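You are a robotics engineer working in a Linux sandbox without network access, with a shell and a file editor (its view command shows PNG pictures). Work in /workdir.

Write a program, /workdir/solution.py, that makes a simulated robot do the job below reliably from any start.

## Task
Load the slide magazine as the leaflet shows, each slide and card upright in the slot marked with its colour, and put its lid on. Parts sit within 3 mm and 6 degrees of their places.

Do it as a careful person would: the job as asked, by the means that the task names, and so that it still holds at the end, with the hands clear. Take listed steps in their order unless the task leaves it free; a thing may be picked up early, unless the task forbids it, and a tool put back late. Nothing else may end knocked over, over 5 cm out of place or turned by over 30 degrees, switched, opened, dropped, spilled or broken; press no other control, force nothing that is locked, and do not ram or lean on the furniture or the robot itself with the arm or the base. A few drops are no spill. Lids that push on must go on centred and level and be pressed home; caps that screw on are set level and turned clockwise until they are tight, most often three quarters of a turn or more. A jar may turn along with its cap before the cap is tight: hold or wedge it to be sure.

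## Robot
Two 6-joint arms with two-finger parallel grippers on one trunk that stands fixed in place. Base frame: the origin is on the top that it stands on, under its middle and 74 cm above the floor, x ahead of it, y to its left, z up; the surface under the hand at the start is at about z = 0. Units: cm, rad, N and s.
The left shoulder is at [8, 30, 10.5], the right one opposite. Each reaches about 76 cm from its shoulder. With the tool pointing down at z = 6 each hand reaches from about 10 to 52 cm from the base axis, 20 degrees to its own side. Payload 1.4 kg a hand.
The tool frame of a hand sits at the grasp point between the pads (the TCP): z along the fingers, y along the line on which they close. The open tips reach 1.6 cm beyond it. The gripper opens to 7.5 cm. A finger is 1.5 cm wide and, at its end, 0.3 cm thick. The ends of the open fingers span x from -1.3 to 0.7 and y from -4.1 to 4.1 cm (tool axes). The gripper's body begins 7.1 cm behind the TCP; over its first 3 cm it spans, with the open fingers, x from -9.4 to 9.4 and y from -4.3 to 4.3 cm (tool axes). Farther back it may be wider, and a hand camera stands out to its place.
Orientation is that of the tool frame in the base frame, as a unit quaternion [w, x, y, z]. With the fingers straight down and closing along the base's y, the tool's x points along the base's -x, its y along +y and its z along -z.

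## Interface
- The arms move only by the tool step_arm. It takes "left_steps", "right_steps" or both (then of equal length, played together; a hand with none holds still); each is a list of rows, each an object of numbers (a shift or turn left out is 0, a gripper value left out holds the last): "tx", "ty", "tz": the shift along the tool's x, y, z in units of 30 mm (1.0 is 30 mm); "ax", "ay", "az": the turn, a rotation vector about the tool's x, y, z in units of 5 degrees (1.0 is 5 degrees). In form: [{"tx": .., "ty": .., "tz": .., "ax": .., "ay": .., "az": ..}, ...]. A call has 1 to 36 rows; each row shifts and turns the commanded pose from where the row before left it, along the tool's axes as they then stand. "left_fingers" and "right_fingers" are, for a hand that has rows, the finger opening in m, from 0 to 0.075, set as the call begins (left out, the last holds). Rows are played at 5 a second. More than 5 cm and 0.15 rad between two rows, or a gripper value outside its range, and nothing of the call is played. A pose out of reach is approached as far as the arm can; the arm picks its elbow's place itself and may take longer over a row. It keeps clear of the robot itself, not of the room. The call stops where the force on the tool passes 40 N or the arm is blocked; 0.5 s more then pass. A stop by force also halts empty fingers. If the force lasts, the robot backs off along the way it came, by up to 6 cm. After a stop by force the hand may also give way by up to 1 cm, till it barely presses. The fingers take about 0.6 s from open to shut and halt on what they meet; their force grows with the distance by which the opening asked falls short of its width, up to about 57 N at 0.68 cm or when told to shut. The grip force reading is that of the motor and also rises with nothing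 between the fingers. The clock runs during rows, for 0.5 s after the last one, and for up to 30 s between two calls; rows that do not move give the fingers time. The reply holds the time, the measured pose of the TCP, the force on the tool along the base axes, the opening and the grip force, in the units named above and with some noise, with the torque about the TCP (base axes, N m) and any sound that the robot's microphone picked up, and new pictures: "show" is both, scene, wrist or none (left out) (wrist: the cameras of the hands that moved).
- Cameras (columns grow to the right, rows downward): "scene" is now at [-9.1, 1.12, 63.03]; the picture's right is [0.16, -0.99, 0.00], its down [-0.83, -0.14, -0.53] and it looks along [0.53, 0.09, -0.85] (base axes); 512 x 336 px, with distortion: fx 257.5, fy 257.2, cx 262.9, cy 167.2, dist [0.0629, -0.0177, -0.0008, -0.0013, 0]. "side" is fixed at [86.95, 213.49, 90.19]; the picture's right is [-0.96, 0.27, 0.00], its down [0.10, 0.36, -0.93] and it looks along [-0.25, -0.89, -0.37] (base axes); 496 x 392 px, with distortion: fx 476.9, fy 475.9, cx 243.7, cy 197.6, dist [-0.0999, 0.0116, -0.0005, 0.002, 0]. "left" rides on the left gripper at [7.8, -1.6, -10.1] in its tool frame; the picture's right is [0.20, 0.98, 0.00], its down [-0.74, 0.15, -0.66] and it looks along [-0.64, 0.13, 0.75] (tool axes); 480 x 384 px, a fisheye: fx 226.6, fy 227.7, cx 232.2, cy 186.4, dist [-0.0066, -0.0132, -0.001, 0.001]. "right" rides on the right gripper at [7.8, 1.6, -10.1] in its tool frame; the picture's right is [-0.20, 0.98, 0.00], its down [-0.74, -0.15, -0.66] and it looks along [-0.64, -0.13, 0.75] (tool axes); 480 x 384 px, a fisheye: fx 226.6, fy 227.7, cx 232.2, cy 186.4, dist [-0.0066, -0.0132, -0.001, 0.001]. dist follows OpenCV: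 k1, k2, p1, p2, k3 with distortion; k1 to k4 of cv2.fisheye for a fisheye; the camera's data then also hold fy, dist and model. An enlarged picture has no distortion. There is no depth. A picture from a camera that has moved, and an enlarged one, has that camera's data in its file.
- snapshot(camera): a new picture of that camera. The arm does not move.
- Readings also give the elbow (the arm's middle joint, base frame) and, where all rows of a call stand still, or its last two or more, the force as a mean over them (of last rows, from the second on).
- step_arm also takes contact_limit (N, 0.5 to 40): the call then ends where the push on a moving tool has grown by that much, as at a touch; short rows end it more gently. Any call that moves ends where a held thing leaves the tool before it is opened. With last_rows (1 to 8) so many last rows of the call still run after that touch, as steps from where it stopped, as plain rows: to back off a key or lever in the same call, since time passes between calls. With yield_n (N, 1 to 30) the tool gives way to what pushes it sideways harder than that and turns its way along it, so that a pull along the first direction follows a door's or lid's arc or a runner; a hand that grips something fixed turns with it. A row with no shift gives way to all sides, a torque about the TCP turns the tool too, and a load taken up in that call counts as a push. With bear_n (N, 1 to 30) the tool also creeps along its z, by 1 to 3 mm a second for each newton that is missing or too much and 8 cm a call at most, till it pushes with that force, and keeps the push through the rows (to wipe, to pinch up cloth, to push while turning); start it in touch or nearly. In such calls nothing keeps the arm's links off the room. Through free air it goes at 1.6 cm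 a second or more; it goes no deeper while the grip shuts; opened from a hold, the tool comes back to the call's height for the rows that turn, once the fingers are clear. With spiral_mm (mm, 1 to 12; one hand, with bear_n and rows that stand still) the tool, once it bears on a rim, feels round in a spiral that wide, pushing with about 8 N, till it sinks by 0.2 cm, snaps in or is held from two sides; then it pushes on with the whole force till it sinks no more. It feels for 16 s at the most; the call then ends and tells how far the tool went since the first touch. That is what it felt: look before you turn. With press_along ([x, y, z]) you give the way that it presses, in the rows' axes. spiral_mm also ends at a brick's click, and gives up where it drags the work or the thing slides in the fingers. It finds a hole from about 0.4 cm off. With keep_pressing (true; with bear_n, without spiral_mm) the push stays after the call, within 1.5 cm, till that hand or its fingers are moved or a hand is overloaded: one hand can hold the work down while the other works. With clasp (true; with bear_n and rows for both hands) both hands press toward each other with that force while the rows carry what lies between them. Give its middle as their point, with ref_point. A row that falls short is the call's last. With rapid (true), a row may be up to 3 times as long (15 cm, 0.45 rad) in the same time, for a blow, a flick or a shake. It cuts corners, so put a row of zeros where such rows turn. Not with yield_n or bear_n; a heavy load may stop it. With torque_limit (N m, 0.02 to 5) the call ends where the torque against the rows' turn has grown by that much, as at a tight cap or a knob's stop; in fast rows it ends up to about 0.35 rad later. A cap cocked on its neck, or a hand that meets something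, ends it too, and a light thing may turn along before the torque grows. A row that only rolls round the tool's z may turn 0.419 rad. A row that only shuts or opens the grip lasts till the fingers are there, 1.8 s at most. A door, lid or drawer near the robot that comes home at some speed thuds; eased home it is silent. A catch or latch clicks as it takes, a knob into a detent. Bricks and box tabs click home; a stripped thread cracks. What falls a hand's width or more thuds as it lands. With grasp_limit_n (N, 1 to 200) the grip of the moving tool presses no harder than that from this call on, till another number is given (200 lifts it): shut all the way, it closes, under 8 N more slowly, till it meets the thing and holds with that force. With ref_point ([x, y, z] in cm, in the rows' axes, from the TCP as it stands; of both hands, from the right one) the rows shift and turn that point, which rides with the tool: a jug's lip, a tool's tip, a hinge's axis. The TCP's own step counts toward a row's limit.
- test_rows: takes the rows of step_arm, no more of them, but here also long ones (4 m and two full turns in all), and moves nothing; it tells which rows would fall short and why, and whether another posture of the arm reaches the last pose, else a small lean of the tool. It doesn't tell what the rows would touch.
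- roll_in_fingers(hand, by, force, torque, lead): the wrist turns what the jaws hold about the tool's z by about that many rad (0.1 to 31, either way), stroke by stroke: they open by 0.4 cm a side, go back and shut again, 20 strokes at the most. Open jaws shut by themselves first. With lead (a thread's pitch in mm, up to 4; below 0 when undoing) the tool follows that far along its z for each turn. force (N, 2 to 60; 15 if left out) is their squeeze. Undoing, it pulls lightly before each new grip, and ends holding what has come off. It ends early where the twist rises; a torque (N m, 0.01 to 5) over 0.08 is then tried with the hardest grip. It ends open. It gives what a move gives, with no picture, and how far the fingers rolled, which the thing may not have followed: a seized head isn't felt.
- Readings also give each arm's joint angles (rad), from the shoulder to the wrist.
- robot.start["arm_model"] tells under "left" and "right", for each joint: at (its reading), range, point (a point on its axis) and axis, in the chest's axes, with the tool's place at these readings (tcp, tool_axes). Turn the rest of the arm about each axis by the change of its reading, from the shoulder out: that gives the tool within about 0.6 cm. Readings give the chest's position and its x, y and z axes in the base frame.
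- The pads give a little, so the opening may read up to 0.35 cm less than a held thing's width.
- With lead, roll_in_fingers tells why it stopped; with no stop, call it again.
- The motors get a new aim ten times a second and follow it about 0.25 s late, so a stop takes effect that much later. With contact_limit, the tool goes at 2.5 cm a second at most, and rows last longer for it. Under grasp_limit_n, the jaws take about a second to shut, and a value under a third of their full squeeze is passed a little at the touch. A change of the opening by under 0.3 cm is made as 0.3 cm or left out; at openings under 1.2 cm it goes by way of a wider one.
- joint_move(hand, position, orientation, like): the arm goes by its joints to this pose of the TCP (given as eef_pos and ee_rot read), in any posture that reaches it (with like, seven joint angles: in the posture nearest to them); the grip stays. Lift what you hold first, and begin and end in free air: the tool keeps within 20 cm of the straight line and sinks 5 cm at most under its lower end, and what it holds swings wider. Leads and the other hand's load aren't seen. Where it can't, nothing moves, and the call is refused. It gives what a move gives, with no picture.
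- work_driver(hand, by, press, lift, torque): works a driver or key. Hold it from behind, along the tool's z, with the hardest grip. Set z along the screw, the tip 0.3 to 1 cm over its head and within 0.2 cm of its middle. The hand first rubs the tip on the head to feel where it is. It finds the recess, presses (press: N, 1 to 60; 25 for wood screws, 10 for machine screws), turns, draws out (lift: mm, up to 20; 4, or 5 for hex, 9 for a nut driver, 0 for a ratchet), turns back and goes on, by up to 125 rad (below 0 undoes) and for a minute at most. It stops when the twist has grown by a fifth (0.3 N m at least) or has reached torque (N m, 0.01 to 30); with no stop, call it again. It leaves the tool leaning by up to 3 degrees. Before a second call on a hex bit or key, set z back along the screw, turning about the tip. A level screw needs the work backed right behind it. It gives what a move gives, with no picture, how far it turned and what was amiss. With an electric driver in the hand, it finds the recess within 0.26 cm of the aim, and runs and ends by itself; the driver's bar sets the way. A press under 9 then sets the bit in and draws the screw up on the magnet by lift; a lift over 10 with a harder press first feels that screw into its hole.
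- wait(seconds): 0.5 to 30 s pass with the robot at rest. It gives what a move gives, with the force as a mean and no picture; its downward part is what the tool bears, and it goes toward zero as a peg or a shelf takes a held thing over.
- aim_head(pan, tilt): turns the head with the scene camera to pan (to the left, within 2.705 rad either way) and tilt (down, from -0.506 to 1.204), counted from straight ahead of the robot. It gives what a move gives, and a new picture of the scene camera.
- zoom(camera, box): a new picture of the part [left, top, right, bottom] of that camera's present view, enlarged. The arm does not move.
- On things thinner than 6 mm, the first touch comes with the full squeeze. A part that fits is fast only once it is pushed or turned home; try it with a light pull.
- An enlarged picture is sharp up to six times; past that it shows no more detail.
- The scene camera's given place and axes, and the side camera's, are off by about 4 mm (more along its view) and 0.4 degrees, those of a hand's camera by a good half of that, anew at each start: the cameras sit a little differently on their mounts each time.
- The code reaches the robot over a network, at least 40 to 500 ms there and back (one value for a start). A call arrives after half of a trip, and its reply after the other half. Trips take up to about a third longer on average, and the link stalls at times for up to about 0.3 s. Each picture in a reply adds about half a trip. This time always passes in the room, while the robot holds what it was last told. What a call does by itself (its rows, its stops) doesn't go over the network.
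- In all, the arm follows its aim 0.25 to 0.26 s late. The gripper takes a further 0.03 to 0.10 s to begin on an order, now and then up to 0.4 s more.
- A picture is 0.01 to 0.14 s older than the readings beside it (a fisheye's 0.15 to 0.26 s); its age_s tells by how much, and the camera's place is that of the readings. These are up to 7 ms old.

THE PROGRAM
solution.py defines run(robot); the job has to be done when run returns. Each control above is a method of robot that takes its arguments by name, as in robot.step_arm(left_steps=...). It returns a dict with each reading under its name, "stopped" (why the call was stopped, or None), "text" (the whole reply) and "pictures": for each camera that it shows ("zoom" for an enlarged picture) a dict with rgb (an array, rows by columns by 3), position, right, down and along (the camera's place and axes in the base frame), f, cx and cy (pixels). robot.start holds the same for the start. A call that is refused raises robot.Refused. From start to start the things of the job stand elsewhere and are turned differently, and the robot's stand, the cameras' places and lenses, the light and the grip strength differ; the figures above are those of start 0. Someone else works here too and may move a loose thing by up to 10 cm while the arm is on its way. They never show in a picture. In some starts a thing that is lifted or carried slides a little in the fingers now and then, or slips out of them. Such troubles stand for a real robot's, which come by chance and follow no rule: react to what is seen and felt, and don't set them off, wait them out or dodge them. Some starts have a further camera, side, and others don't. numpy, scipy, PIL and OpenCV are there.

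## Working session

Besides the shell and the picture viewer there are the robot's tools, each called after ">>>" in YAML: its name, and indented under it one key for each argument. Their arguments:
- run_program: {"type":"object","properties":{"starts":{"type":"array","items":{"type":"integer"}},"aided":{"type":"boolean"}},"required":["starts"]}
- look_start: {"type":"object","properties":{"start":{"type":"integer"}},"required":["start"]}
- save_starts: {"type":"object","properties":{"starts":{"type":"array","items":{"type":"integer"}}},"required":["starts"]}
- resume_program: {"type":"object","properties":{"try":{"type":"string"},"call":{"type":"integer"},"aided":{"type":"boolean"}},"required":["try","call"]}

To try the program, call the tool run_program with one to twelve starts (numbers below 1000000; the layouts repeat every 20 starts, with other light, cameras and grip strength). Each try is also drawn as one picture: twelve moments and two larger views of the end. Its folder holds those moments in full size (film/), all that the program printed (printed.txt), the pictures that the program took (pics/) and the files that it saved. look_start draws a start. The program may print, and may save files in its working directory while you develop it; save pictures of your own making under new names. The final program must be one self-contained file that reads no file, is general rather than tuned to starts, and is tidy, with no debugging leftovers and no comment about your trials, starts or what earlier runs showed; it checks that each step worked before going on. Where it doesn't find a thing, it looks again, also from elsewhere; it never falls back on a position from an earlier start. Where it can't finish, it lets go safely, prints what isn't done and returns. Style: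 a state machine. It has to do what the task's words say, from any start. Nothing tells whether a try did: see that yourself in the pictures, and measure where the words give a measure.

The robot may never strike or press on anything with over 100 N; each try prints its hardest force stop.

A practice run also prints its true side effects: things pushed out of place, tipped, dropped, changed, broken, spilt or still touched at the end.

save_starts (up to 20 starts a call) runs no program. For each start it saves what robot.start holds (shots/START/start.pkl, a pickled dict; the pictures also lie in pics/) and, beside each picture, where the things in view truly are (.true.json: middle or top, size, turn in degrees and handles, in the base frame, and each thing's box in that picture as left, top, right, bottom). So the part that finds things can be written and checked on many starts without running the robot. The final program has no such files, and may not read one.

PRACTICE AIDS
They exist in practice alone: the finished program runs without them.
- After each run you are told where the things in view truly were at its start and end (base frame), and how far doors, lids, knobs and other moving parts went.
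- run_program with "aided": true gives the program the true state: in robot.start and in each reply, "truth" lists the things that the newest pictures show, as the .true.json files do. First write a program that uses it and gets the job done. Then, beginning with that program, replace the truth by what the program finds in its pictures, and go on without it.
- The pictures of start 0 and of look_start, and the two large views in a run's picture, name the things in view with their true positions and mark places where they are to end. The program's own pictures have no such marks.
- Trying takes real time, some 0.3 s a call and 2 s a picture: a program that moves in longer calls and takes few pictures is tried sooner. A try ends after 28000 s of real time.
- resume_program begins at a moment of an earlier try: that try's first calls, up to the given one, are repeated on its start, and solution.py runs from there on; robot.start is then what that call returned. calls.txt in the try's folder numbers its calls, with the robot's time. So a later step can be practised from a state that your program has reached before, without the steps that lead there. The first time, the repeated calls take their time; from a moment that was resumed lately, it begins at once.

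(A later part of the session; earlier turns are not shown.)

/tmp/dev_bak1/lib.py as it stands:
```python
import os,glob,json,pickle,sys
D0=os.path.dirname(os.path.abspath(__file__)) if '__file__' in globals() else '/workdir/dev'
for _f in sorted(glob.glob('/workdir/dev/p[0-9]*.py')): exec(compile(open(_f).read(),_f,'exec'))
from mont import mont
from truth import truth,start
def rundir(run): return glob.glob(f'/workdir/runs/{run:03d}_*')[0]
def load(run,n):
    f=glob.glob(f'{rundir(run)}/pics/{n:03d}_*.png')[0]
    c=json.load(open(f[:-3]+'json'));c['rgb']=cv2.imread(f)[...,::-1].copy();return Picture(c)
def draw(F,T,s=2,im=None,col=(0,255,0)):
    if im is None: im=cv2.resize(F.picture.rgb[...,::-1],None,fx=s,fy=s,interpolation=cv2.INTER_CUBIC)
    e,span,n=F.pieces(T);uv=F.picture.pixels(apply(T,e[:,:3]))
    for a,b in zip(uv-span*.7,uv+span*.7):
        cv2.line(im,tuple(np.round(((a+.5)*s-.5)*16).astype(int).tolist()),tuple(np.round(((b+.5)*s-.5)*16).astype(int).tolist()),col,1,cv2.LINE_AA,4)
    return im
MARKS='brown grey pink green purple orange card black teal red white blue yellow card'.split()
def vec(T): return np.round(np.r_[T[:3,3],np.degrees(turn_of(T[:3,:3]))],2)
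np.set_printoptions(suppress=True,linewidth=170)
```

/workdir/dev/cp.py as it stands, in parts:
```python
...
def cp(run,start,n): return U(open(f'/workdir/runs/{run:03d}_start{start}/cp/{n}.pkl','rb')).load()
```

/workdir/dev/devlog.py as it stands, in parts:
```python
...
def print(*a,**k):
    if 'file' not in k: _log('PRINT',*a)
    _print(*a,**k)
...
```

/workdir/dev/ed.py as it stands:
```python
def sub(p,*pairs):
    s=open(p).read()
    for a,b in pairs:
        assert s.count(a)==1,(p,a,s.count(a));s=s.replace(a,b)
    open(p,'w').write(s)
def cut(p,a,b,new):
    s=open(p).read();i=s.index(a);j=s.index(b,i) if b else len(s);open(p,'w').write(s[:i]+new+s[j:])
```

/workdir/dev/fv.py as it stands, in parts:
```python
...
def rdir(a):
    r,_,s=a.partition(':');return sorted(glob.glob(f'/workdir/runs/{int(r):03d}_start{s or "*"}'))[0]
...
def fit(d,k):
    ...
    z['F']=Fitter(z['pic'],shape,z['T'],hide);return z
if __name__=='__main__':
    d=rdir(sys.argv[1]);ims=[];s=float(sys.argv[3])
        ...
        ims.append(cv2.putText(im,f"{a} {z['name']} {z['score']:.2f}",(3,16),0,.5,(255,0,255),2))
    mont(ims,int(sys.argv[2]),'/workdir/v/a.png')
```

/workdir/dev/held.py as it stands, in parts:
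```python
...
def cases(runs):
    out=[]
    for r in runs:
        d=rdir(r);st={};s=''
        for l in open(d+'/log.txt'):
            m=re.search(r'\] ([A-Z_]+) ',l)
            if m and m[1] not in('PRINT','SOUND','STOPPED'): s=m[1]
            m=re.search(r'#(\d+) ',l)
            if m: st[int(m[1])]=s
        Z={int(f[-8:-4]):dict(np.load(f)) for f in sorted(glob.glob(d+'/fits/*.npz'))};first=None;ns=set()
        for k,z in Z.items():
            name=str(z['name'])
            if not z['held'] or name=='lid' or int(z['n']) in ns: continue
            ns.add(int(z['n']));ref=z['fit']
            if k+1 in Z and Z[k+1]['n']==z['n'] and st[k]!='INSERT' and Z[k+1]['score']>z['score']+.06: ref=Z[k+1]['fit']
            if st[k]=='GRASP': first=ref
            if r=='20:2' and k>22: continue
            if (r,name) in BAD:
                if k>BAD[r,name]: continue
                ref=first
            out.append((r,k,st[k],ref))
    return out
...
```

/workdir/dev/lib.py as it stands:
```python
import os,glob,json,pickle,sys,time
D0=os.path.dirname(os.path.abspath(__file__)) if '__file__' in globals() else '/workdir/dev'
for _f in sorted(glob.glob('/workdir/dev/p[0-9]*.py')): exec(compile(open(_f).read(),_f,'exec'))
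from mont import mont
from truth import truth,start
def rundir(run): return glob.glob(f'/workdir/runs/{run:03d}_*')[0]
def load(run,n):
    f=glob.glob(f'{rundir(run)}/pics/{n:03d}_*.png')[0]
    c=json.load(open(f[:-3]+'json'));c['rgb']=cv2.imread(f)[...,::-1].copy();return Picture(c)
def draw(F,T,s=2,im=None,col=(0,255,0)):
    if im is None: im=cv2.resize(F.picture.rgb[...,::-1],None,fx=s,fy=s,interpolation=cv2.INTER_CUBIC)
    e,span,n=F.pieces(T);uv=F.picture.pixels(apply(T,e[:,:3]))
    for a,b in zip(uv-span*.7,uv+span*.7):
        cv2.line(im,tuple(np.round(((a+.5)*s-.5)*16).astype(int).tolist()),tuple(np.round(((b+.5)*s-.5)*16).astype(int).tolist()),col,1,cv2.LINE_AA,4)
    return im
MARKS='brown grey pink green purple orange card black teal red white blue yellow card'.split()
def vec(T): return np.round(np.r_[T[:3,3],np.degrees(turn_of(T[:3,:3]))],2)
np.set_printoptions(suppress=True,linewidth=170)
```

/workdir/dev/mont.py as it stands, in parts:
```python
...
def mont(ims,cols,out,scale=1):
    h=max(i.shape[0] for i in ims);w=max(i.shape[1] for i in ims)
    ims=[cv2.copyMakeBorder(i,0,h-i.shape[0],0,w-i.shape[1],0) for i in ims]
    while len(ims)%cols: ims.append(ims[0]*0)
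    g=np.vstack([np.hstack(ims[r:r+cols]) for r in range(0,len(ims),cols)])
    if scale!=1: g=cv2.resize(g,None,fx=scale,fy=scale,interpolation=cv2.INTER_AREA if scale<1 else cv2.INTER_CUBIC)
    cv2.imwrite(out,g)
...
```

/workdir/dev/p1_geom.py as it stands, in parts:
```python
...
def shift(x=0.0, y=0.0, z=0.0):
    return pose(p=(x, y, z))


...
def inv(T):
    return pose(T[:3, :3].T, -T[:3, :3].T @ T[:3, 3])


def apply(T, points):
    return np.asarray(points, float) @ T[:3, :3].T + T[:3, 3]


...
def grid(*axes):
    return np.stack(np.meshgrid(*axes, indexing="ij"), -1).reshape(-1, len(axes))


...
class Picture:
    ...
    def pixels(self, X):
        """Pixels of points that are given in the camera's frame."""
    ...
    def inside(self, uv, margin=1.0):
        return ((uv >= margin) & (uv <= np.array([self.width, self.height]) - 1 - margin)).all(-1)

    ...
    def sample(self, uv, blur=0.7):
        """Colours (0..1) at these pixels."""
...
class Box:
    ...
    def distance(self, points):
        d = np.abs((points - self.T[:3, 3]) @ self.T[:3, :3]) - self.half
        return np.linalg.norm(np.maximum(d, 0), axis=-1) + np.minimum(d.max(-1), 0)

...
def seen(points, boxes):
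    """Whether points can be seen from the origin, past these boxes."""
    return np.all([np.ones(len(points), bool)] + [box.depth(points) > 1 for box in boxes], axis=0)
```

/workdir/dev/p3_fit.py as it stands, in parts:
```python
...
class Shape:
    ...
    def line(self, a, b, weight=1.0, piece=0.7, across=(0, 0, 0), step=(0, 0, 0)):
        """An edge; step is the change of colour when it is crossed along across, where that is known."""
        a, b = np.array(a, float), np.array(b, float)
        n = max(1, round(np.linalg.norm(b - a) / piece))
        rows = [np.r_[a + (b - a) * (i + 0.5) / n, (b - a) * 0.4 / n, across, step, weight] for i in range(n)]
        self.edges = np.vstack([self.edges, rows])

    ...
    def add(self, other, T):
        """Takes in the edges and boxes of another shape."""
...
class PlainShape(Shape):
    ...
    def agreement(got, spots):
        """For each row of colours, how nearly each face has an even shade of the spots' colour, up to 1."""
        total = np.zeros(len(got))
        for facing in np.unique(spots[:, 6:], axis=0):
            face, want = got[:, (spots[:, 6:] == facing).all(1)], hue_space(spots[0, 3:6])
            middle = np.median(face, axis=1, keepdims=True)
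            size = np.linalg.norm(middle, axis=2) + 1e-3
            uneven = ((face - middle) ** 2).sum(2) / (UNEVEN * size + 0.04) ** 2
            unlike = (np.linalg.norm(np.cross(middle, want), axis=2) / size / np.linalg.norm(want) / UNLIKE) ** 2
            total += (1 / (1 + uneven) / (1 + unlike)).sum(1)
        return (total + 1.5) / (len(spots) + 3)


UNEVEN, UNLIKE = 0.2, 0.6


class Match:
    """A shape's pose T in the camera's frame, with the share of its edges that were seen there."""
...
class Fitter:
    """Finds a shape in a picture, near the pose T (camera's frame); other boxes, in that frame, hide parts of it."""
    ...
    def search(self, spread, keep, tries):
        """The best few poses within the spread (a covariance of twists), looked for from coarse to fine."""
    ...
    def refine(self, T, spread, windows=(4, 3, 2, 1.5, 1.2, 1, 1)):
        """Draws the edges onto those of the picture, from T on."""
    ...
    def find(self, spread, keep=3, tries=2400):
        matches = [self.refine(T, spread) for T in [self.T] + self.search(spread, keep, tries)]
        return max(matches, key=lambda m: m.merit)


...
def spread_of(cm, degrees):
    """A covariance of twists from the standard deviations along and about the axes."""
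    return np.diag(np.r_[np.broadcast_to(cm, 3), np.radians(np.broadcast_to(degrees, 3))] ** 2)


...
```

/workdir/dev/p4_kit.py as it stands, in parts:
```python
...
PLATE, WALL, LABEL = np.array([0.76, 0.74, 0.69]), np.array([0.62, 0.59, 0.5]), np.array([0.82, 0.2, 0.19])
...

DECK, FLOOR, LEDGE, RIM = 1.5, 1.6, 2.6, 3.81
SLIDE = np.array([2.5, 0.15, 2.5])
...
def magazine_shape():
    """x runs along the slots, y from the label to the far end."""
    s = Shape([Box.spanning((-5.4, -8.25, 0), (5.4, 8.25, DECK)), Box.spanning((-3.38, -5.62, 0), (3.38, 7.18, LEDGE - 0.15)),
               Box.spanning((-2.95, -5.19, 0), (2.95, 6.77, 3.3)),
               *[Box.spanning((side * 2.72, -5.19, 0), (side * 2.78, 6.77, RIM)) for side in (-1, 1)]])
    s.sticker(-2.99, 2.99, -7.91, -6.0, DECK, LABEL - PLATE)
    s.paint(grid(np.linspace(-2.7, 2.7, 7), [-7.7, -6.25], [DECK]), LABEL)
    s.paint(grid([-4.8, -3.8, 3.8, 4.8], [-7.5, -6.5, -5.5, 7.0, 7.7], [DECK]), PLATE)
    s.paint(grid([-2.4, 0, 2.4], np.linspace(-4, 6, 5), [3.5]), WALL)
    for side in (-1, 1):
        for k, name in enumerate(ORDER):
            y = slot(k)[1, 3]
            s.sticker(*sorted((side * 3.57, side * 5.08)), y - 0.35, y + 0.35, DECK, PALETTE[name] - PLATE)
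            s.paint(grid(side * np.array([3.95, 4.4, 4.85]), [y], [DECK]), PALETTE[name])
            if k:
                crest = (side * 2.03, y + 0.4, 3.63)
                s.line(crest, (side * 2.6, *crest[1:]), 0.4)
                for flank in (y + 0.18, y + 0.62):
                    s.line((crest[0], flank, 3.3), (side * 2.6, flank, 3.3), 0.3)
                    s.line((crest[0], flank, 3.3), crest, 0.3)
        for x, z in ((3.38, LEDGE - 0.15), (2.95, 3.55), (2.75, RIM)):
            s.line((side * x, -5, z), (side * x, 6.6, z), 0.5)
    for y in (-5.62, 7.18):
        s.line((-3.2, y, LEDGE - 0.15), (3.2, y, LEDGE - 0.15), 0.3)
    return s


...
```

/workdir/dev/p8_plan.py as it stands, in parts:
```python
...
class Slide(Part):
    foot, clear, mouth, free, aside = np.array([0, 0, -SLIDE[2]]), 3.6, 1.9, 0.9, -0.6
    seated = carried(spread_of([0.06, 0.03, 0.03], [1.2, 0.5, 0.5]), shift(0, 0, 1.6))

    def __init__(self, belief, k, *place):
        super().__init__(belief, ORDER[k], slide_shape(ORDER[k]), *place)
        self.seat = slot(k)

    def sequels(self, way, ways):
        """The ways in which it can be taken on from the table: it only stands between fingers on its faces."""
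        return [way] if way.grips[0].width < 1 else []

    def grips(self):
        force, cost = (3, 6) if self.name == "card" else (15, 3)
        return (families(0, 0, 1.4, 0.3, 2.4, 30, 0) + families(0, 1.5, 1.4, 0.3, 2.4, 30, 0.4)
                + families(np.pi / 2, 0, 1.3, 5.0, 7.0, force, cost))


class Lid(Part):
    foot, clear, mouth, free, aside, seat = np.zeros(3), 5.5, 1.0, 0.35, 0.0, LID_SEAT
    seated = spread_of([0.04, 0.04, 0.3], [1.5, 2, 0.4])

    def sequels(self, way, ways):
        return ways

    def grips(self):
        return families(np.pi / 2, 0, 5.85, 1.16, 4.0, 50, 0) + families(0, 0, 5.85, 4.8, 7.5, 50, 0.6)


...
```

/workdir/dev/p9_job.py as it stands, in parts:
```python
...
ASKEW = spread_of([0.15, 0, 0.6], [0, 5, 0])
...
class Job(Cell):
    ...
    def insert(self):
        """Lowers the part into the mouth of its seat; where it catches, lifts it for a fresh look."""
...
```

```bash
cd /workdir; python3 - <<'E'
import json,glob
f=sorted(glob.glob('shots/8/pics/*scene*.true.json'))[0]
d=json.load(open(f))
for t in (d if isinstance(d,list) else d.get('things',d)):
    s=json.dumps(t)
    if 'magaz' in s or 'lid' in s or 'brown' in s: print(s[:330])
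E
tail -c 2500 runs/021_start4/printed.txt; ls runs/021_start4; grep -h "DONE" runs/021_start{2,4}/log.txt | sed 's/.*CHOOSE//' | cut -c1-100
```

```text
{"name": "slide magazine", "centre": [41.4, 16.8, 1.9], "size": [10.8, 16.5, 3.8], "yaw": -136.0, "tilt": 0, "foot_top_z": [0.0, 3.8], "box": [204, 117, 261, 161]}
{"name": "yellow slide", "centre": [21.7, 6.5, 3.3], "size": [5.0, 0.3, 5.0], "yaw": -126.0, "tilt": 0, "foot_top_z": [0.8, 5.8], "box": [248, 178, 261, 196]}
{"name": "blue slide", "centre": [17.0, 0.1, 3.3], "size": [5.0, 0.3, 5.0], "yaw": -126.0, "tilt": 0, "foot_top_z": [0.8, 5.8], "box": [269, 196, 284, 214]}
{"name": "white slide", "centre": [24.7, -0.6, 4.5], "size": [5.0, 0.3, 5.0], "yaw": -126.0, "tilt": 0, "foot_top_z": [2.0, 7.0], "box": [273, 170, 289, 188]}
{"name": "red slide", "centre": [62.1, 46.2, 4.5], "size": [5.0, 0.3, 5.0], "yaw": -116.0, "tilt": 0, "foot_top_z": [2.0, 7.0], "box": [158, 74, 172, 88]}
{"name": "teal slide", "centre": [29.4, 5.8, 4.5], "size": [5.0, 0.3, 5.0], "yaw": -126.0, "tilt": 0, "foot_top_z": [2.0, 7.0], "box": [254, 154, 267, 172]}
{"name": "black slide", "centre": [26.5, 13.0, 3.3], "size": [5.0, 0.3, 5.0], "yaw": -126.0, "tilt": 0, "foot_top_z": [0.8, 5.8], "box": [229, 162, 242, 180]}
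{"name": "orange slide", "centre": [57.9, 52.6, 3.3], "size": [5.0, 0.3, 5.0], "yaw": -116.0, "tilt": 0, "foot_top_z": [0.8, 5.8], "box": [138, 83, 153, 97]}
{"name": "purple slide", "centre": [19.9, -7.1, 4.5], "size": [5.0, 0.3, 5.0], "yaw": -126.0, "tilt": 0, "foot_top_z": [2.0, 7.0], "box": [294, 187, 311, 205]}
{"name": "green slide", "centre": [51.0, 38.2, 3.3], "size": [5.0, 0.3, 5.0], "yaw": -116.0, "tilt": 0, "foot_top_z": [0.8, 5.8], "box": [171, 99, 185, 113]}
{"name": "pink slide", "centre": [55.2, 31.7, 4.5], "size": [5.0, 0.3, 5.0], "yaw": -116.0, "tilt": 0, "foot_top_z": [2.0, 7.0], "box": [191, 90, 205, 104]}
{"name": "grey slide", "centre": [58.6, 39.0, 4.5], "size": [5.0, 0.3, 5.0], "yaw": -116.0, "tilt": 0, "foot_top_z": [2.0, 7.0], "box": [175, 82, 188, 96]}
{"name": "brown slide", "centre": [47.5, 31.0, 3.3], "size": [5.0, 0.3, 5.0], "yaw": -116.0, "tilt": 0, "foot_top_z": [0.8, 5.8], "box": [188, 108, 202, 122]}
{"name": "magazine lid", "centre": [36.8, -15.4, 3.6], "size": [6.6, 12.7, 7.2], "yaw": -155.0, "tilt": 0, "foot_top_z": [0.0, 7.2], "box": [305, 136, 355, 172]}
The magazine is loaded and its lid is on.
calls.txt
cp
film
film.png
fits
log.txt
pics
printed.txt
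solution.py
 left brown op=0.82 off=[ 0.04  0.01 -0.17 -0.43 -0.52  0.11] DONE
 left grey op=0.82 off=[ 0.01 -0.02 -0.19  0.63  0.17 -0.05] DONE
 left pink op=0.82 off=[-0.06 -0.02 -0.14  0.47 -0.08  0.08] DONE
 left green op=0.82 off=[-0.   -0.01 -0.11  0.11 -0.49  0.13] DONE
 left purple op=0.82 off=[ 0.08 -0.   -0.16  0.03  0.13  0.11] DONE
 left orange op=0.82 off=[ 0.06 -0.01 -0.13  0.36 -0.28  0.09] DONE
 left card op=0.92 off=[ 0.03 -0.   -0.    0.04  0.23  0.12] DONE
 left black op=5.64 off=[ 0.03  0.01 -0.15 -0.4  -0.12 -0.01] DONE
 left teal op=0.82 off=[-0.01  0.02 -0.13 -0.59  0.11 -0.01] DONE
 left red op=0.82 off=[-0.07  0.   -0.14 -0.11 -1.22  0.07] DONE
 left white op=0.82 off=[ 0.02 -0.01 -0.16  0.12 -0.02 -0.13] DONE
 left blue op=0.82 off=[-0.01 -0.01 -0.19  0.29  0.32  0.01] DONE
 left yellow op=0.82 off=[ 0.09 -0.01 -0.15  0.21  0.34 -0.08] DONE
 left card op=0.92 off=[-0.01  0.02 -0.01 -0.33 -0.08 -0.07] DONE
 left lid op=1.72 off=[ 0.01  0.02 -0.14 -0.19 -0.    0.1 ] DONE
 right brown op=0.82 off=[ 0.05 -0.01 -0.13  0.33  0.57 -0.01] DONE
 right grey op=1.01 off=[-0.08  0.01 -0.2  -0.21 -0.36  0.01] DONE
 right pink op=0.82 off=[ 0.01  0.02 -0.2  -0.54 -0.29 -0.03] DONE
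 right green op=0.84 off=[-0.08  0.   -0.18 -0.07 -0.56  0.1 ] DONE
 right purple op=1.01 off=[ 0.09 -0.   -0.16  0.05  1.04 -0.09] DONE
 right orange op=0.82 off=[-0.09  0.01 -0.21 -0.29 -0.07 -0.06] DONE
 right card op=0.89 off=[ 0.04 -0.03 -0.02  0.65  0.24 -0.06] DONE
 right black op=0.82 off=[-0.02 -0.02 -0.07  0.54 -1.01 -0.08] DONE
 right teal op=1.01 off=[-0.03  0.04 -0.02 -1.01 -0.12 -0.14] DONE
 right red op=0.84 off=[-0.02  0.01 -0.21 -0.38 -0.17 -0.05] DONE
 right white op=0.84 off=[ 0.13 -0.   -0.21  0.15 -0.    0.03] DONE
 right blue op=1.01 off=[ 0.   -0.   -0.19  0.08  0.3   0.01] DONE
 right yellow op=1.01 off=[ 0.08 -0.   -0.23  0.17  0.11  0.07] DONE
 right card op=0.87 off=[ 0.13  0.   -0.19  0.1   0.01  0.03] DONE
 right lid op=1.81 off=[-0.    0.06 -0.17  0.79 -0.28 -0.09] DONE
```

```bash
cd /workdir; ls runs/021_start4/pics | grep -c true; ls runs/021_start4/film; grep -l "truth" -r runs/021_start4 --include=*.txt --include=*.json | head; cd dev; python3 - <<'E'
from cp import *
j=cp('21',4,None) if 0 else None
E
cat cp.py; ls ../runs/021_start4/cp | tail -3
```

```text
0
00_0s.png
01_25s.png
02_49s.png
03_88s.png
04_120s.png
05_182s.png
06_230s.png
07_322s.png
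08_403s.png
09_558s.png
10_658s.png
11_764s.png
"""load a checkpoint"""
from lib import *
class U(pickle.Unpickler):
    def persistent_load(s,k): return None if k=='robot' else globals()[k]
def cp(run,start,n): return U(open(f'/workdir/runs/{run:03d}_start{start}/cp/{n}.pkl','rb')).load()
403.pkl
48.pkl
73.pkl
```

```bash
cd /workdir/dev; cat > /tmp/cal.py <<'E'
import sys;sys.path.insert(0,'/workdir/dev')
from fv import *
Z=[]
for r in ('21:2','21:4','20:8','21:13','21:17'):
    d=rdir(r);ns=set()
    for f in sorted(glob.glob(d+'/fits/*.npz')):
        z=np.load(f)
        if str(z['name'])!='magazine' or int(z['n']) in ns or z['score']<.7 or int(z['n'])>220: continue
        ns.add(int(z['n']))
        if len(ns)%2: continue
        z=fit(d,int(f[-8:-4]));F=z['F'];full=F.edges;F.edges=full[np.abs(full[:,2]-DECK)<1e-6];F.T=z['fit']
        m=F.refine(z['fit'],spread_of(.2,.6));Z.append((F,m.T))
print(len(Z))
def scan(x,z,ys,lim):
    xs,zs=x+np.arange(-.2,.21,.03),z+np.arange(-.3,.31,.03);acc=np.zeros((len(xs),len(zs)));n=0
    for F,T in Z:
        P=F.picture
        for side in(-1,1):
            pts=grid([side*x],ys,[z+.05]);X=apply(T,pts);v=seen(X,F.hiding)&P.inside(P.pixels(X),15)
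            if inv(T)[2,3]<3: continue
            for y in np.array(ys)[v]:
                G=grid(side*xs,[y],zs);uv=P.pixels(apply(T,G));t=P.pixels(apply(T,G+[0,.1,0]))-uv;nn=t[:,::-1]*[1,-1]/np.linalg.norm(t,axis=1,keepdims=True)
                g=np.linalg.norm(P.sample(uv+.5*nn)-P.sample(uv-.5*nn),axis=1);acc+=np.minimum(g,.15).reshape(acc.shape);n+=1
    i,j=np.unravel_index(acc.argmax(),acc.shape);print((x,z),'->',xs[i].round(2),zs[j].round(2),(acc.max()/n).round(3),n)
    return cv2.resize((acc.T[::-1]/acc.max()*255).astype(np.uint8)[...,None].repeat(3,2),None,fx=14,fy=14,interpolation=cv2.INTER_NEAREST)
mont([scan(x,z,np.arange(-4.5,6.5,.7),0) for x,z in((3.38,2.45),(2.95,3.55),(2.75,3.75),(5.4,1.45),(2.95,2.45))],5,'/workdir/v/a.png')
E
python3 /tmp/cal.py
```

```text
83
(3.38, 2.45) -> 3.39 2.48 0.099 2311
(2.95, 3.55) -> 2.93 3.52 0.123 2295
(2.75, 3.75) -> 2.94 3.54 0.125 2286
(5.4, 1.45) -> 5.2 1.39 0.078 2347
(2.95, 2.45) -> 2.99 2.51 0.062 2298
```

View /workdir/v/a.png

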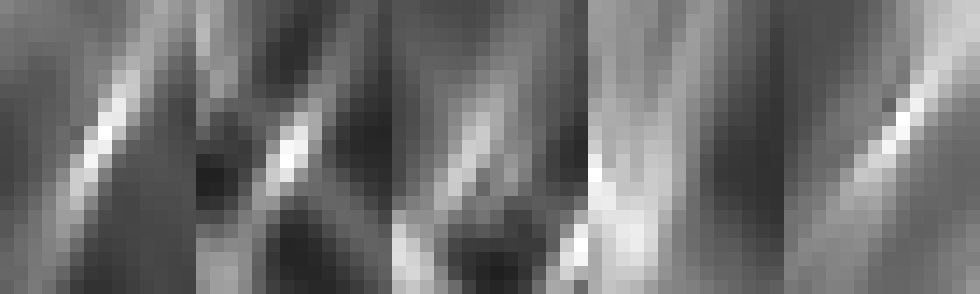

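```bash
cd /workdir; python3 - <<'E'
import json,glob
f=sorted(glob.glob('shots/8/pics/*scene*.true.json'))[0]
d=json.load(open(f))
for t in (d if isinstance(d,list) else d.get('things',d)):
    s=json.dumps(t)
    if 'slide"' not in s: print(s[:230])
E
cd dev; grep -n "card" ../runs/021_start4/log.txt | grep "#" | head -12 | cut -c1-140; k=$(grep "card" ../runs/021_start4/log.txt | grep "#" | sed -n '1p;2p;3p;5p;11p' | sed 's/.*#\([0-9]*\) .*/\1/'); python3 fv.py 21:4 3 1.3 $k
```

```text
{"name": "slide magazine", "centre": [41.4, 16.8, 1.9], "size": [10.8, 16.5, 3.8], "yaw": -136.0, "tilt": 0, "foot_top_z": [0.0, 3.8], "box": [204, 117, 261, 161]}
{"name": "index card", "centre": [12.2, -6.4, 3.8], "size": [5.0, 0.3, 5.9], "yaw": -126.0, "tilt": 0, "foot_top_z": [0.8, 6.7], "box": [290, 215, 307, 233]}
{"name": "index card", "centre": [54.4, 45.4, 3.8], "size": [5.0, 0.3, 5.9], "yaw": -116.0, "tilt": 0, "foot_top_z": [0.8, 6.7], "box": [154, 90, 169, 105]}
{"name": "magazine lid", "centre": [36.8, -15.4, 3.6], "size": [6.6, 12.7, 7.2], "yaw": -155.0, "tilt": 0, "foot_top_z": [0.0, 7.2], "box": [305, 136, 355, 172]}
259:[177 351s]   #151   card     s=0.79 c=-0.30 n=32 d=[ 0.01  0.01  0.   -0.21  0.06  0.07] sd=[0.25 0.07 0.04] x2=0
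263:[179 355s]   #154   card     s=0.68 c=-0.27 n=30 d=[-0.02 -0.    0.02  0.09  0.01  0.1 ] sd=[0.07 0.04 0.04] x2=0
266:[183 363s]   #155   card     s=0.80 c=-0.07 n=24 d=[ 0.1   0.02 -0.04  0.07 -0.37  0.06] sd=[0.11 0.03 0.09] x2=1
267:[183 363s]   #156 W card     s=0.79 c=-0.07 n=25 d=[ 0.17  0.01  0.05  0.07  0.34 -0.  ] sd=[0.52 0.03 0.41] x2=0
270:[185 371s]   #157   card     s=0.82 c=-0.03 n=24 d=[ 0.01  0.01 -0.   -0.06  0.1   0.09] sd=[0.05 0.03 0.06] x2=0
271:[185 371s]   #158 W card     s=0.85 c=-0.03 n=24 d=[ 0.06  0.    0.07 -0.04  0.66  0.07] sd=[0.51 0.03 0.4 ] x2=0
275:[188 376s]   #161   card     s=0.83 c=-0.05 n=25 d=[ 0.01  0.    0.   -0.01  0.02 -0.02] sd=[0.05 0.03 0.06] x2=0
276:[188 376s]   #162 W card     s=0.86 c=-0.05 n=25 d=[ 0.07 -0.    0.08 -0.04  0.64 -0.04] sd=[0.51 0.03 0.4 ] x2=0
286:[196 387s]   #165   card     s=0.85 c=-0.08 n=17 d=[ 0.    0.    0.   -0.04  0.05  0.02] sd=[0.05 0.03 0.05] x2=0
287:[196 387s]   #166 W card     s=0.91 c=-0.07 n=18 d=[0.01 0.   0.08 0.02 1.23 0.  ] sd=[0.51 0.03 0.4 ] x2=0
294:[201 393s]   #171   card     s=0.61 c=-0.11 n=28 d=[ 0.05 -0.06 -0.04  0.67  0.26 -0.07] sd=[0.07 0.06 0.05] x2=2
295:[201 393s]   #172 W card     s=0.68 c=-0.11 n=28 d=[-0.05 -0.01 -0.21 -0.07  0.03  0.13] sd=[0.17 0.06 0.6 ] x2=0
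```

View /workdir/v/a.png

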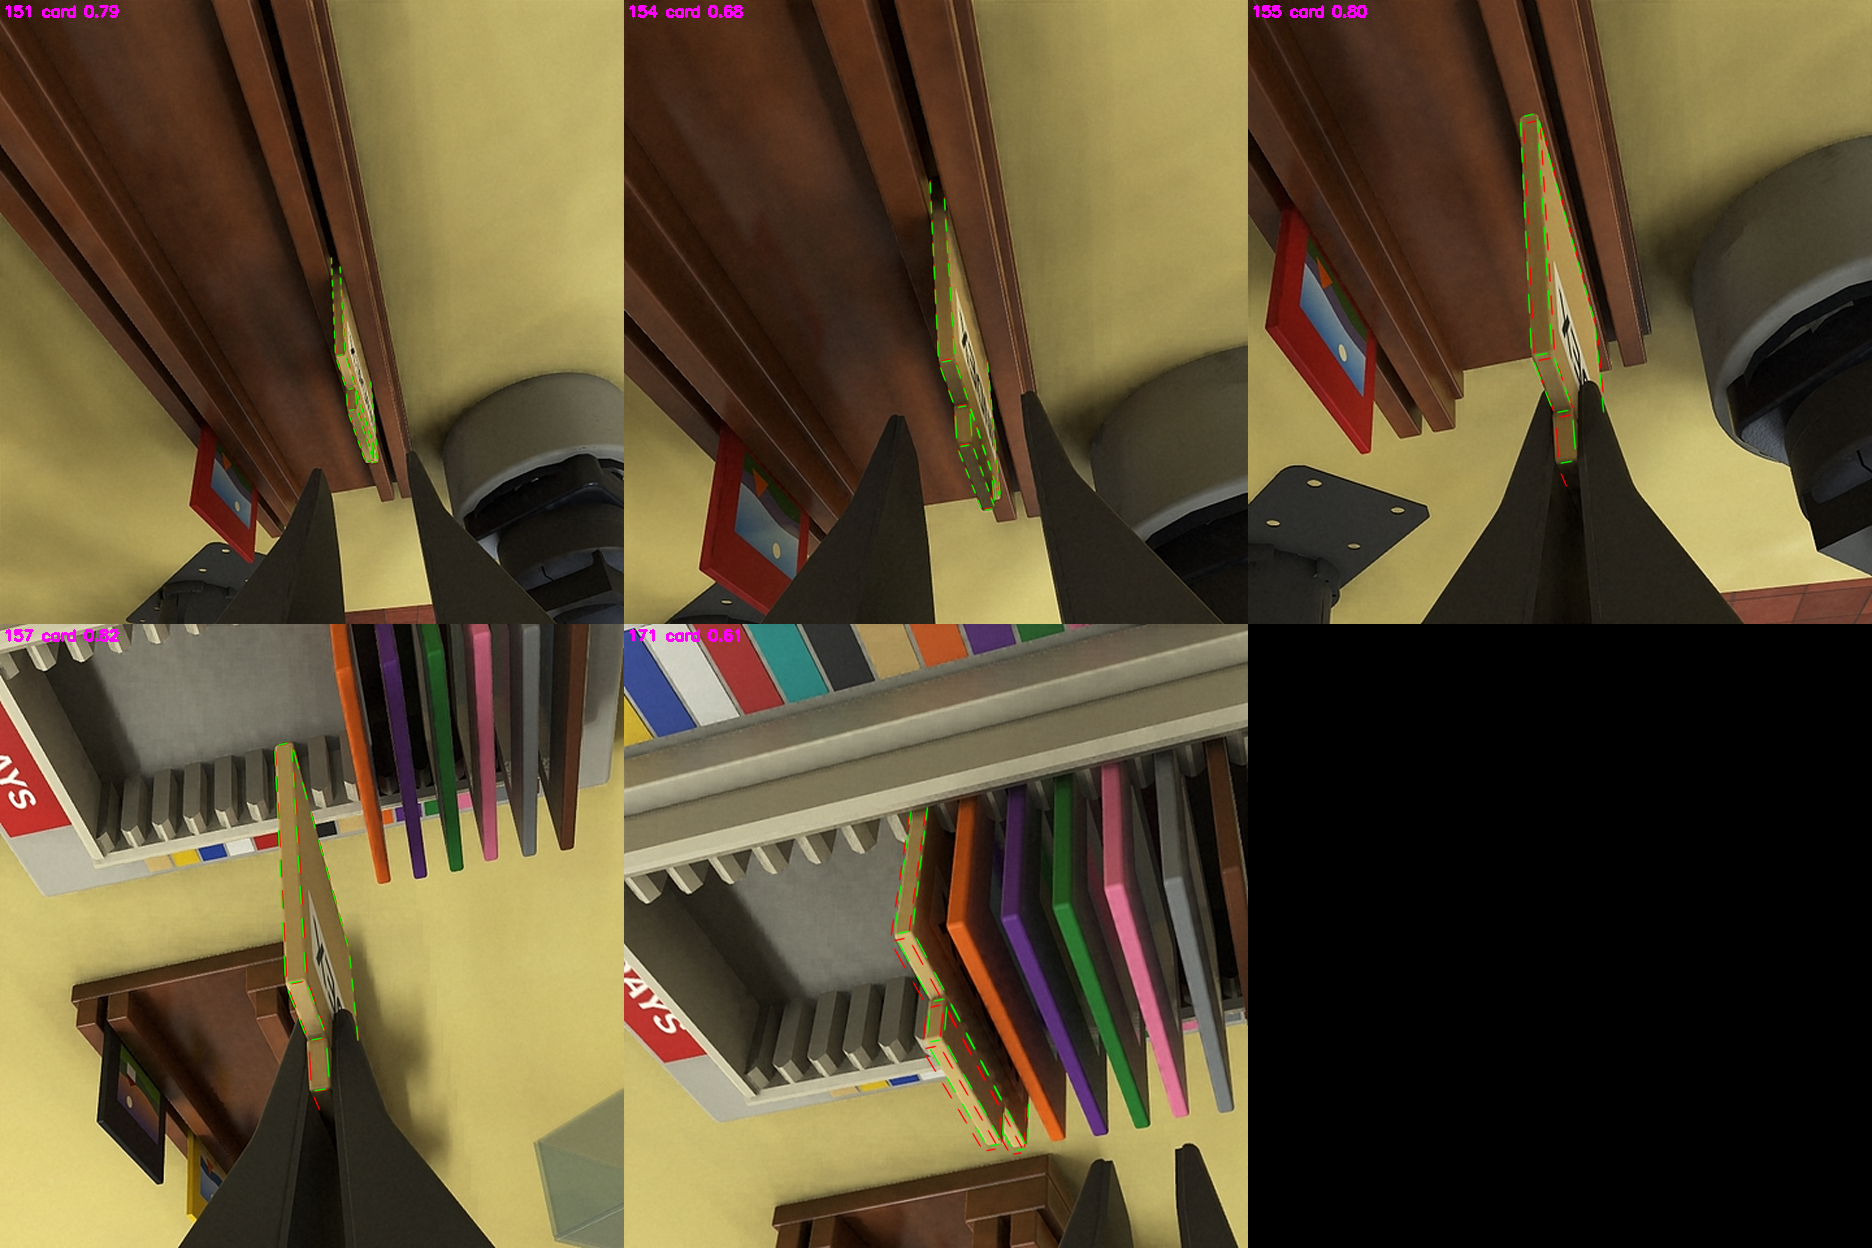

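```bash
cd /workdir/dev; cat > /tmp/e3.py <<'E'
import sys;sys.path.insert(0,'/workdir/dev')
from ed import *
sub('p4_kit.py',("DECK, FLOOR, LEDGE, RIM = 1.5, 1.6, 2.6, 3.81","DECK, FLOOR, LEDGE, RIM = 1.62, 1.6, 2.6, 3.81"),
("(3.38, 7.18, LEDGE - 0.15))","(3.38, 7.18, LEDGE))"),("(2.95, 6.77, 3.3))","(2.95, 6.77, 3.42))"),("6, 5), [3.5]), WALL)","6, 5), [3.6]), WALL)"),
("y + 0.4, 3.63)","y + 0.4, 3.75)"),("s.line((crest[0], flank, 3.3), (side * 2.6, flank, 3.3), 0.3)","s.line((crest[0], flank, 3.42), (side * 2.6, flank, 3.42), 0.3)"),
("s.line((crest[0], flank, 3.3), crest, 0.3)","s.line((crest[0], flank, 3.42), crest, 0.3)"),
("((3.38, LEDGE - 0.15), (2.95, 3.55), (2.75, RIM))","((3.38, LEDGE), (2.94, 3.65), (2.75, RIM))"),
("s.line((-3.2, y, LEDGE - 0.15), (3.2, y, LEDGE - 0.15), 0.3)","s.line((-3.2, y, LEDGE), (3.2, y, LEDGE), 0.3)"))
sub('p8_plan.py',("3.6, 1.9, 0.9, -0.6","3.7, 2.0, 1.0, -0.6"),("5.5, 1.0, 0.35, 0.0","5.6, 1.1, 0.45, 0.0"))
sub('p3_fit.py',("(UNEVEN * size + 0.04)","(0.2 * size + 0.04)"),("/ UNLIKE)","/ 0.6)"),('''UNEVEN, UNLIKE = 0.2, 0.6


''',''))
E
python3 /tmp/e3.py; cat > stat.py <<'E'
from fv import *
import re
def cases(runs):
    for r in runs:
        d=rdir(r);st={};s=''
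        for l in open(d+'/log.txt'):
            m=re.search(r'\] ([A-Z_]+) ',l)
            if m and m[1] not in('PRINT','SOUND','STOPPED'): s=m[1]
            m=re.search(r'#(\d+) (.) (\w+)',l)
            if m and m[2]==' ' and not(r=='21:9' and int(m[1])>36 and m[3]=='grey'): yield r,int(m[1]),s,m[3]
def one(c):
    r,k,st,name=c;z=fit(rdir(r),k);F=z['F'];kind=name if name in('rack','magazine','lid') else 'slide';out=[]
    if name=='magazine': F.T=F.T@shift(0,0,-.12)
    if st=='INSPECT' and name!='magazine':
        F.T=F.T@shift(0,0,-.12);W=z['S']+ASKEW;m=F.find(W);out.append(((kind,st),m.score,m.colour,r,k))
        if kind=='slide':
            # the same slide a slot nearer to or farther from the label
            for s in(-1,1):
                G=Fitter(F.picture,F.shape,F.T@shift(0,.8*s,0),[b for b in F.hiding if b.distance((F.T@shift(0,.8*s,0))[:3,3])>.1]);m=G.find(W);out.append(((kind,'NEG'),m.score,m.colour,r,k))
    else:
        m=F.refine(F.T,z['S']) if name=='magazine' else F.find(z['S']);out.append(((kind,'held' if z['held'] else st if kind!='magazine' else ''),m.score,m.colour,r,k))
        if name=='rack' and k%3==0:
            for T in(shift(5,0,0),shift(2,4,0)):
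                G=Fitter(F.picture,F.shape,F.T@T,F.hiding);m=G.find(z['S']);out.append(((kind,'NEG'),m.score,m.colour,r,k))
    return out
if __name__=='__main__':
    from multiprocessing import Pool
    cs=[c for c in cases(sys.argv[1:]) if c[3]!='magazine' or c[1]%3==0]
    with Pool(2) as p: R=[x for o in p.map(one,cs,8) for x in o]
    pickle.dump(R,open('/tmp/stat.pkl','wb'))
    for key in sorted({r[0] for r in R}):
        v=np.array([r[1:3] for r in R if r[0]==key]);q=[100,95,80,50] if key[1]=='NEG' else [0,5,20,50];w=sorted((r for r in R if r[0]==key),key=lambda r:(r[1]+r[2])*(-1 if key[1]=='NEG' else 1))[:3]
        print(key,len(v),'s',np.percentile(v[:,0],q).round(2),'c',np.percentile(v[:,1],q).round(2),'sum',np.percentile(v.sum(1),q).round(2),[x[3:] for x in w])
E
mv stat.py stats.py; export OMP_NUM_THREADS=1 OPENBLAS_NUM_THREADS=1; time python3 stats.py 21:2 21:4 21:13 21:17 20:8 21:9
```

```text
('lid', 'APPROACH') 6 s [0.71 0.71 0.73 0.78] c [0.76 0.79 0.91 0.97] sum [1.48 1.53 1.68 1.72] [('21:17', 436), ('21:2', 341), ('21:9', 781)]
('lid', 'GRASP') 6 s [0.48 0.53 0.68 0.74] c [-0.    0.22  0.87  0.89] sum [0.86 0.99 1.39 1.63] [('21:17', 438), ('21:2', 343), ('21:9', 783)]
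('lid', 'INSPECT') 5 s [0.75 0.76 0.78 0.8 ] c [0.8  0.81 0.84 0.87] sum [1.64 1.64 1.65 1.68] [('21:9', 801), ('21:17', 466), ('21:4', 361)]
('lid', 'SEARCH') 31 s [0.69 0.71 0.71 0.71] c [0.98 0.98 0.98 0.99] sum [1.67 1.69 1.7  1.7 ] [('21:17', 234), ('21:13', 253), ('21:13', 401)]
('lid', 'held') 23 s [0.49 0.58 0.64 0.75] c [0.   0.   0.77 0.88] sum [0.65 0.78 1.42 1.58] [('21:17', 444), ('21:17', 440), ('21:17', 442)]
('magazine', '') 149 s [0.15 0.52 0.8  0.83] c [-0.04  0.78  0.87  0.92] sum [0.11 1.32 1.65 1.74] [('21:17', 228), ('21:13', 138), ('21:13', 3)]
('rack', 'APPROACH') 103 s [0.39 0.39 0.56 0.68] c [0.26 0.57 0.71 0.79] sum [0.97 1.09 1.18 1.45] [('20:8', 142), ('21:4', 221), ('21:4', 53)]
('rack', 'GRASP') 80 s [0.4  0.51 0.57 0.65] c [0.12 0.36 0.61 0.73] sum [0.73 1.05 1.23 1.37] [('21:4', 56), ('20:8', 209), ('20:8', 81)]
('rack', 'NEG') 142 s [0.78 0.43 0.32 0.21] c [0.96 0.54 0.33 0.11] sum [1.74 0.88 0.68 0.29] [('21:13', 12), ('21:13', 12), ('20:8', 3)]
('rack', 'SEARCH') 62 s [0.69 0.74 0.76 0.82] c [0.71 0.87 0.92 0.93] sum [1.41 1.61 1.7  1.75] [('21:9', 655), ('21:17', 232), ('21:17', 230)]
('slide', 'APPROACH') 83 s [0.68 0.69 0.74 0.8 ] c [0.51 0.54 0.58 0.67] sum [1.23 1.28 1.38 1.46] [('20:8', 50), ('21:13', 171), ('21:2', 151)]
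('slide', 'GRASP') 83 s [0.36 0.63 0.7  0.76] c [0.36 0.46 0.52 0.59] sum [0.89 1.11 1.27 1.35] [('21:17', 165), ('21:2', 322), ('21:9', 566)]
('slide', 'INSPECT') 79 s [0.66 0.7  0.75 0.82] c [0.57 0.62 0.7  0.77] sum [1.29 1.39 1.47 1.58] [('21:4', 195), ('20:8', 156), ('21:9', 583)]
('slide', 'NEG') 158 s [0.91 0.87 0.79 0.54] c [0.88 0.71 0.6  0.46] sum [1.47 1.34 1.18 1.04] [('20:8', 125), ('21:17', 75), ('21:13', 88)]
('slide', 'held') 354 s [0.33 0.63 0.74 0.81] c [0.3  0.5  0.58 0.69] sum [0.7  1.24 1.36 1.49] [('21:17', 204), ('21:17', 208), ('21:17', 220)]
real	4m4.500s
user	7m59.772s
sys	0m4.256s
```

```bash
cd /workdir/dev; python3 - <<'E'
import pickle,numpy as np
np.set_printoptions(suppress=True,linewidth=170)
R=pickle.load(open('/tmp/stat.pkl','rb'));N=[r for r in R if r[0]==('slide','NEG')]
for j in(0,1):
    v=np.array([r[1:3] for r in N[j::2]]);print(j,np.percentile(v,[100,95,80,50],axis=0).T.round(2),np.percentile(v.sum(1),[100,95,80,50]).round(2),[r[3:] for r in sorted(N[j::2],key=lambda r:-r[1]-r[2])[:4]])
E
python3 fv.py 21:17 4 0.9 436 438 440 444 165 204 208 220
```

```text
0 [[0.91 0.86 0.76 0.52]
 [0.84 0.69 0.6  0.45]] [1.45 1.27 1.17 1.04] [('21:17', 75), ('21:4', 75), ('21:2', 75), ('21:9', 535)]
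1 [[0.9  0.88 0.79 0.56]
 [0.88 0.71 0.62 0.46]] [1.47 1.37 1.19 1.03] [('20:8', 125), ('21:13', 88), ('21:17', 346), ('21:2', 195)]
```

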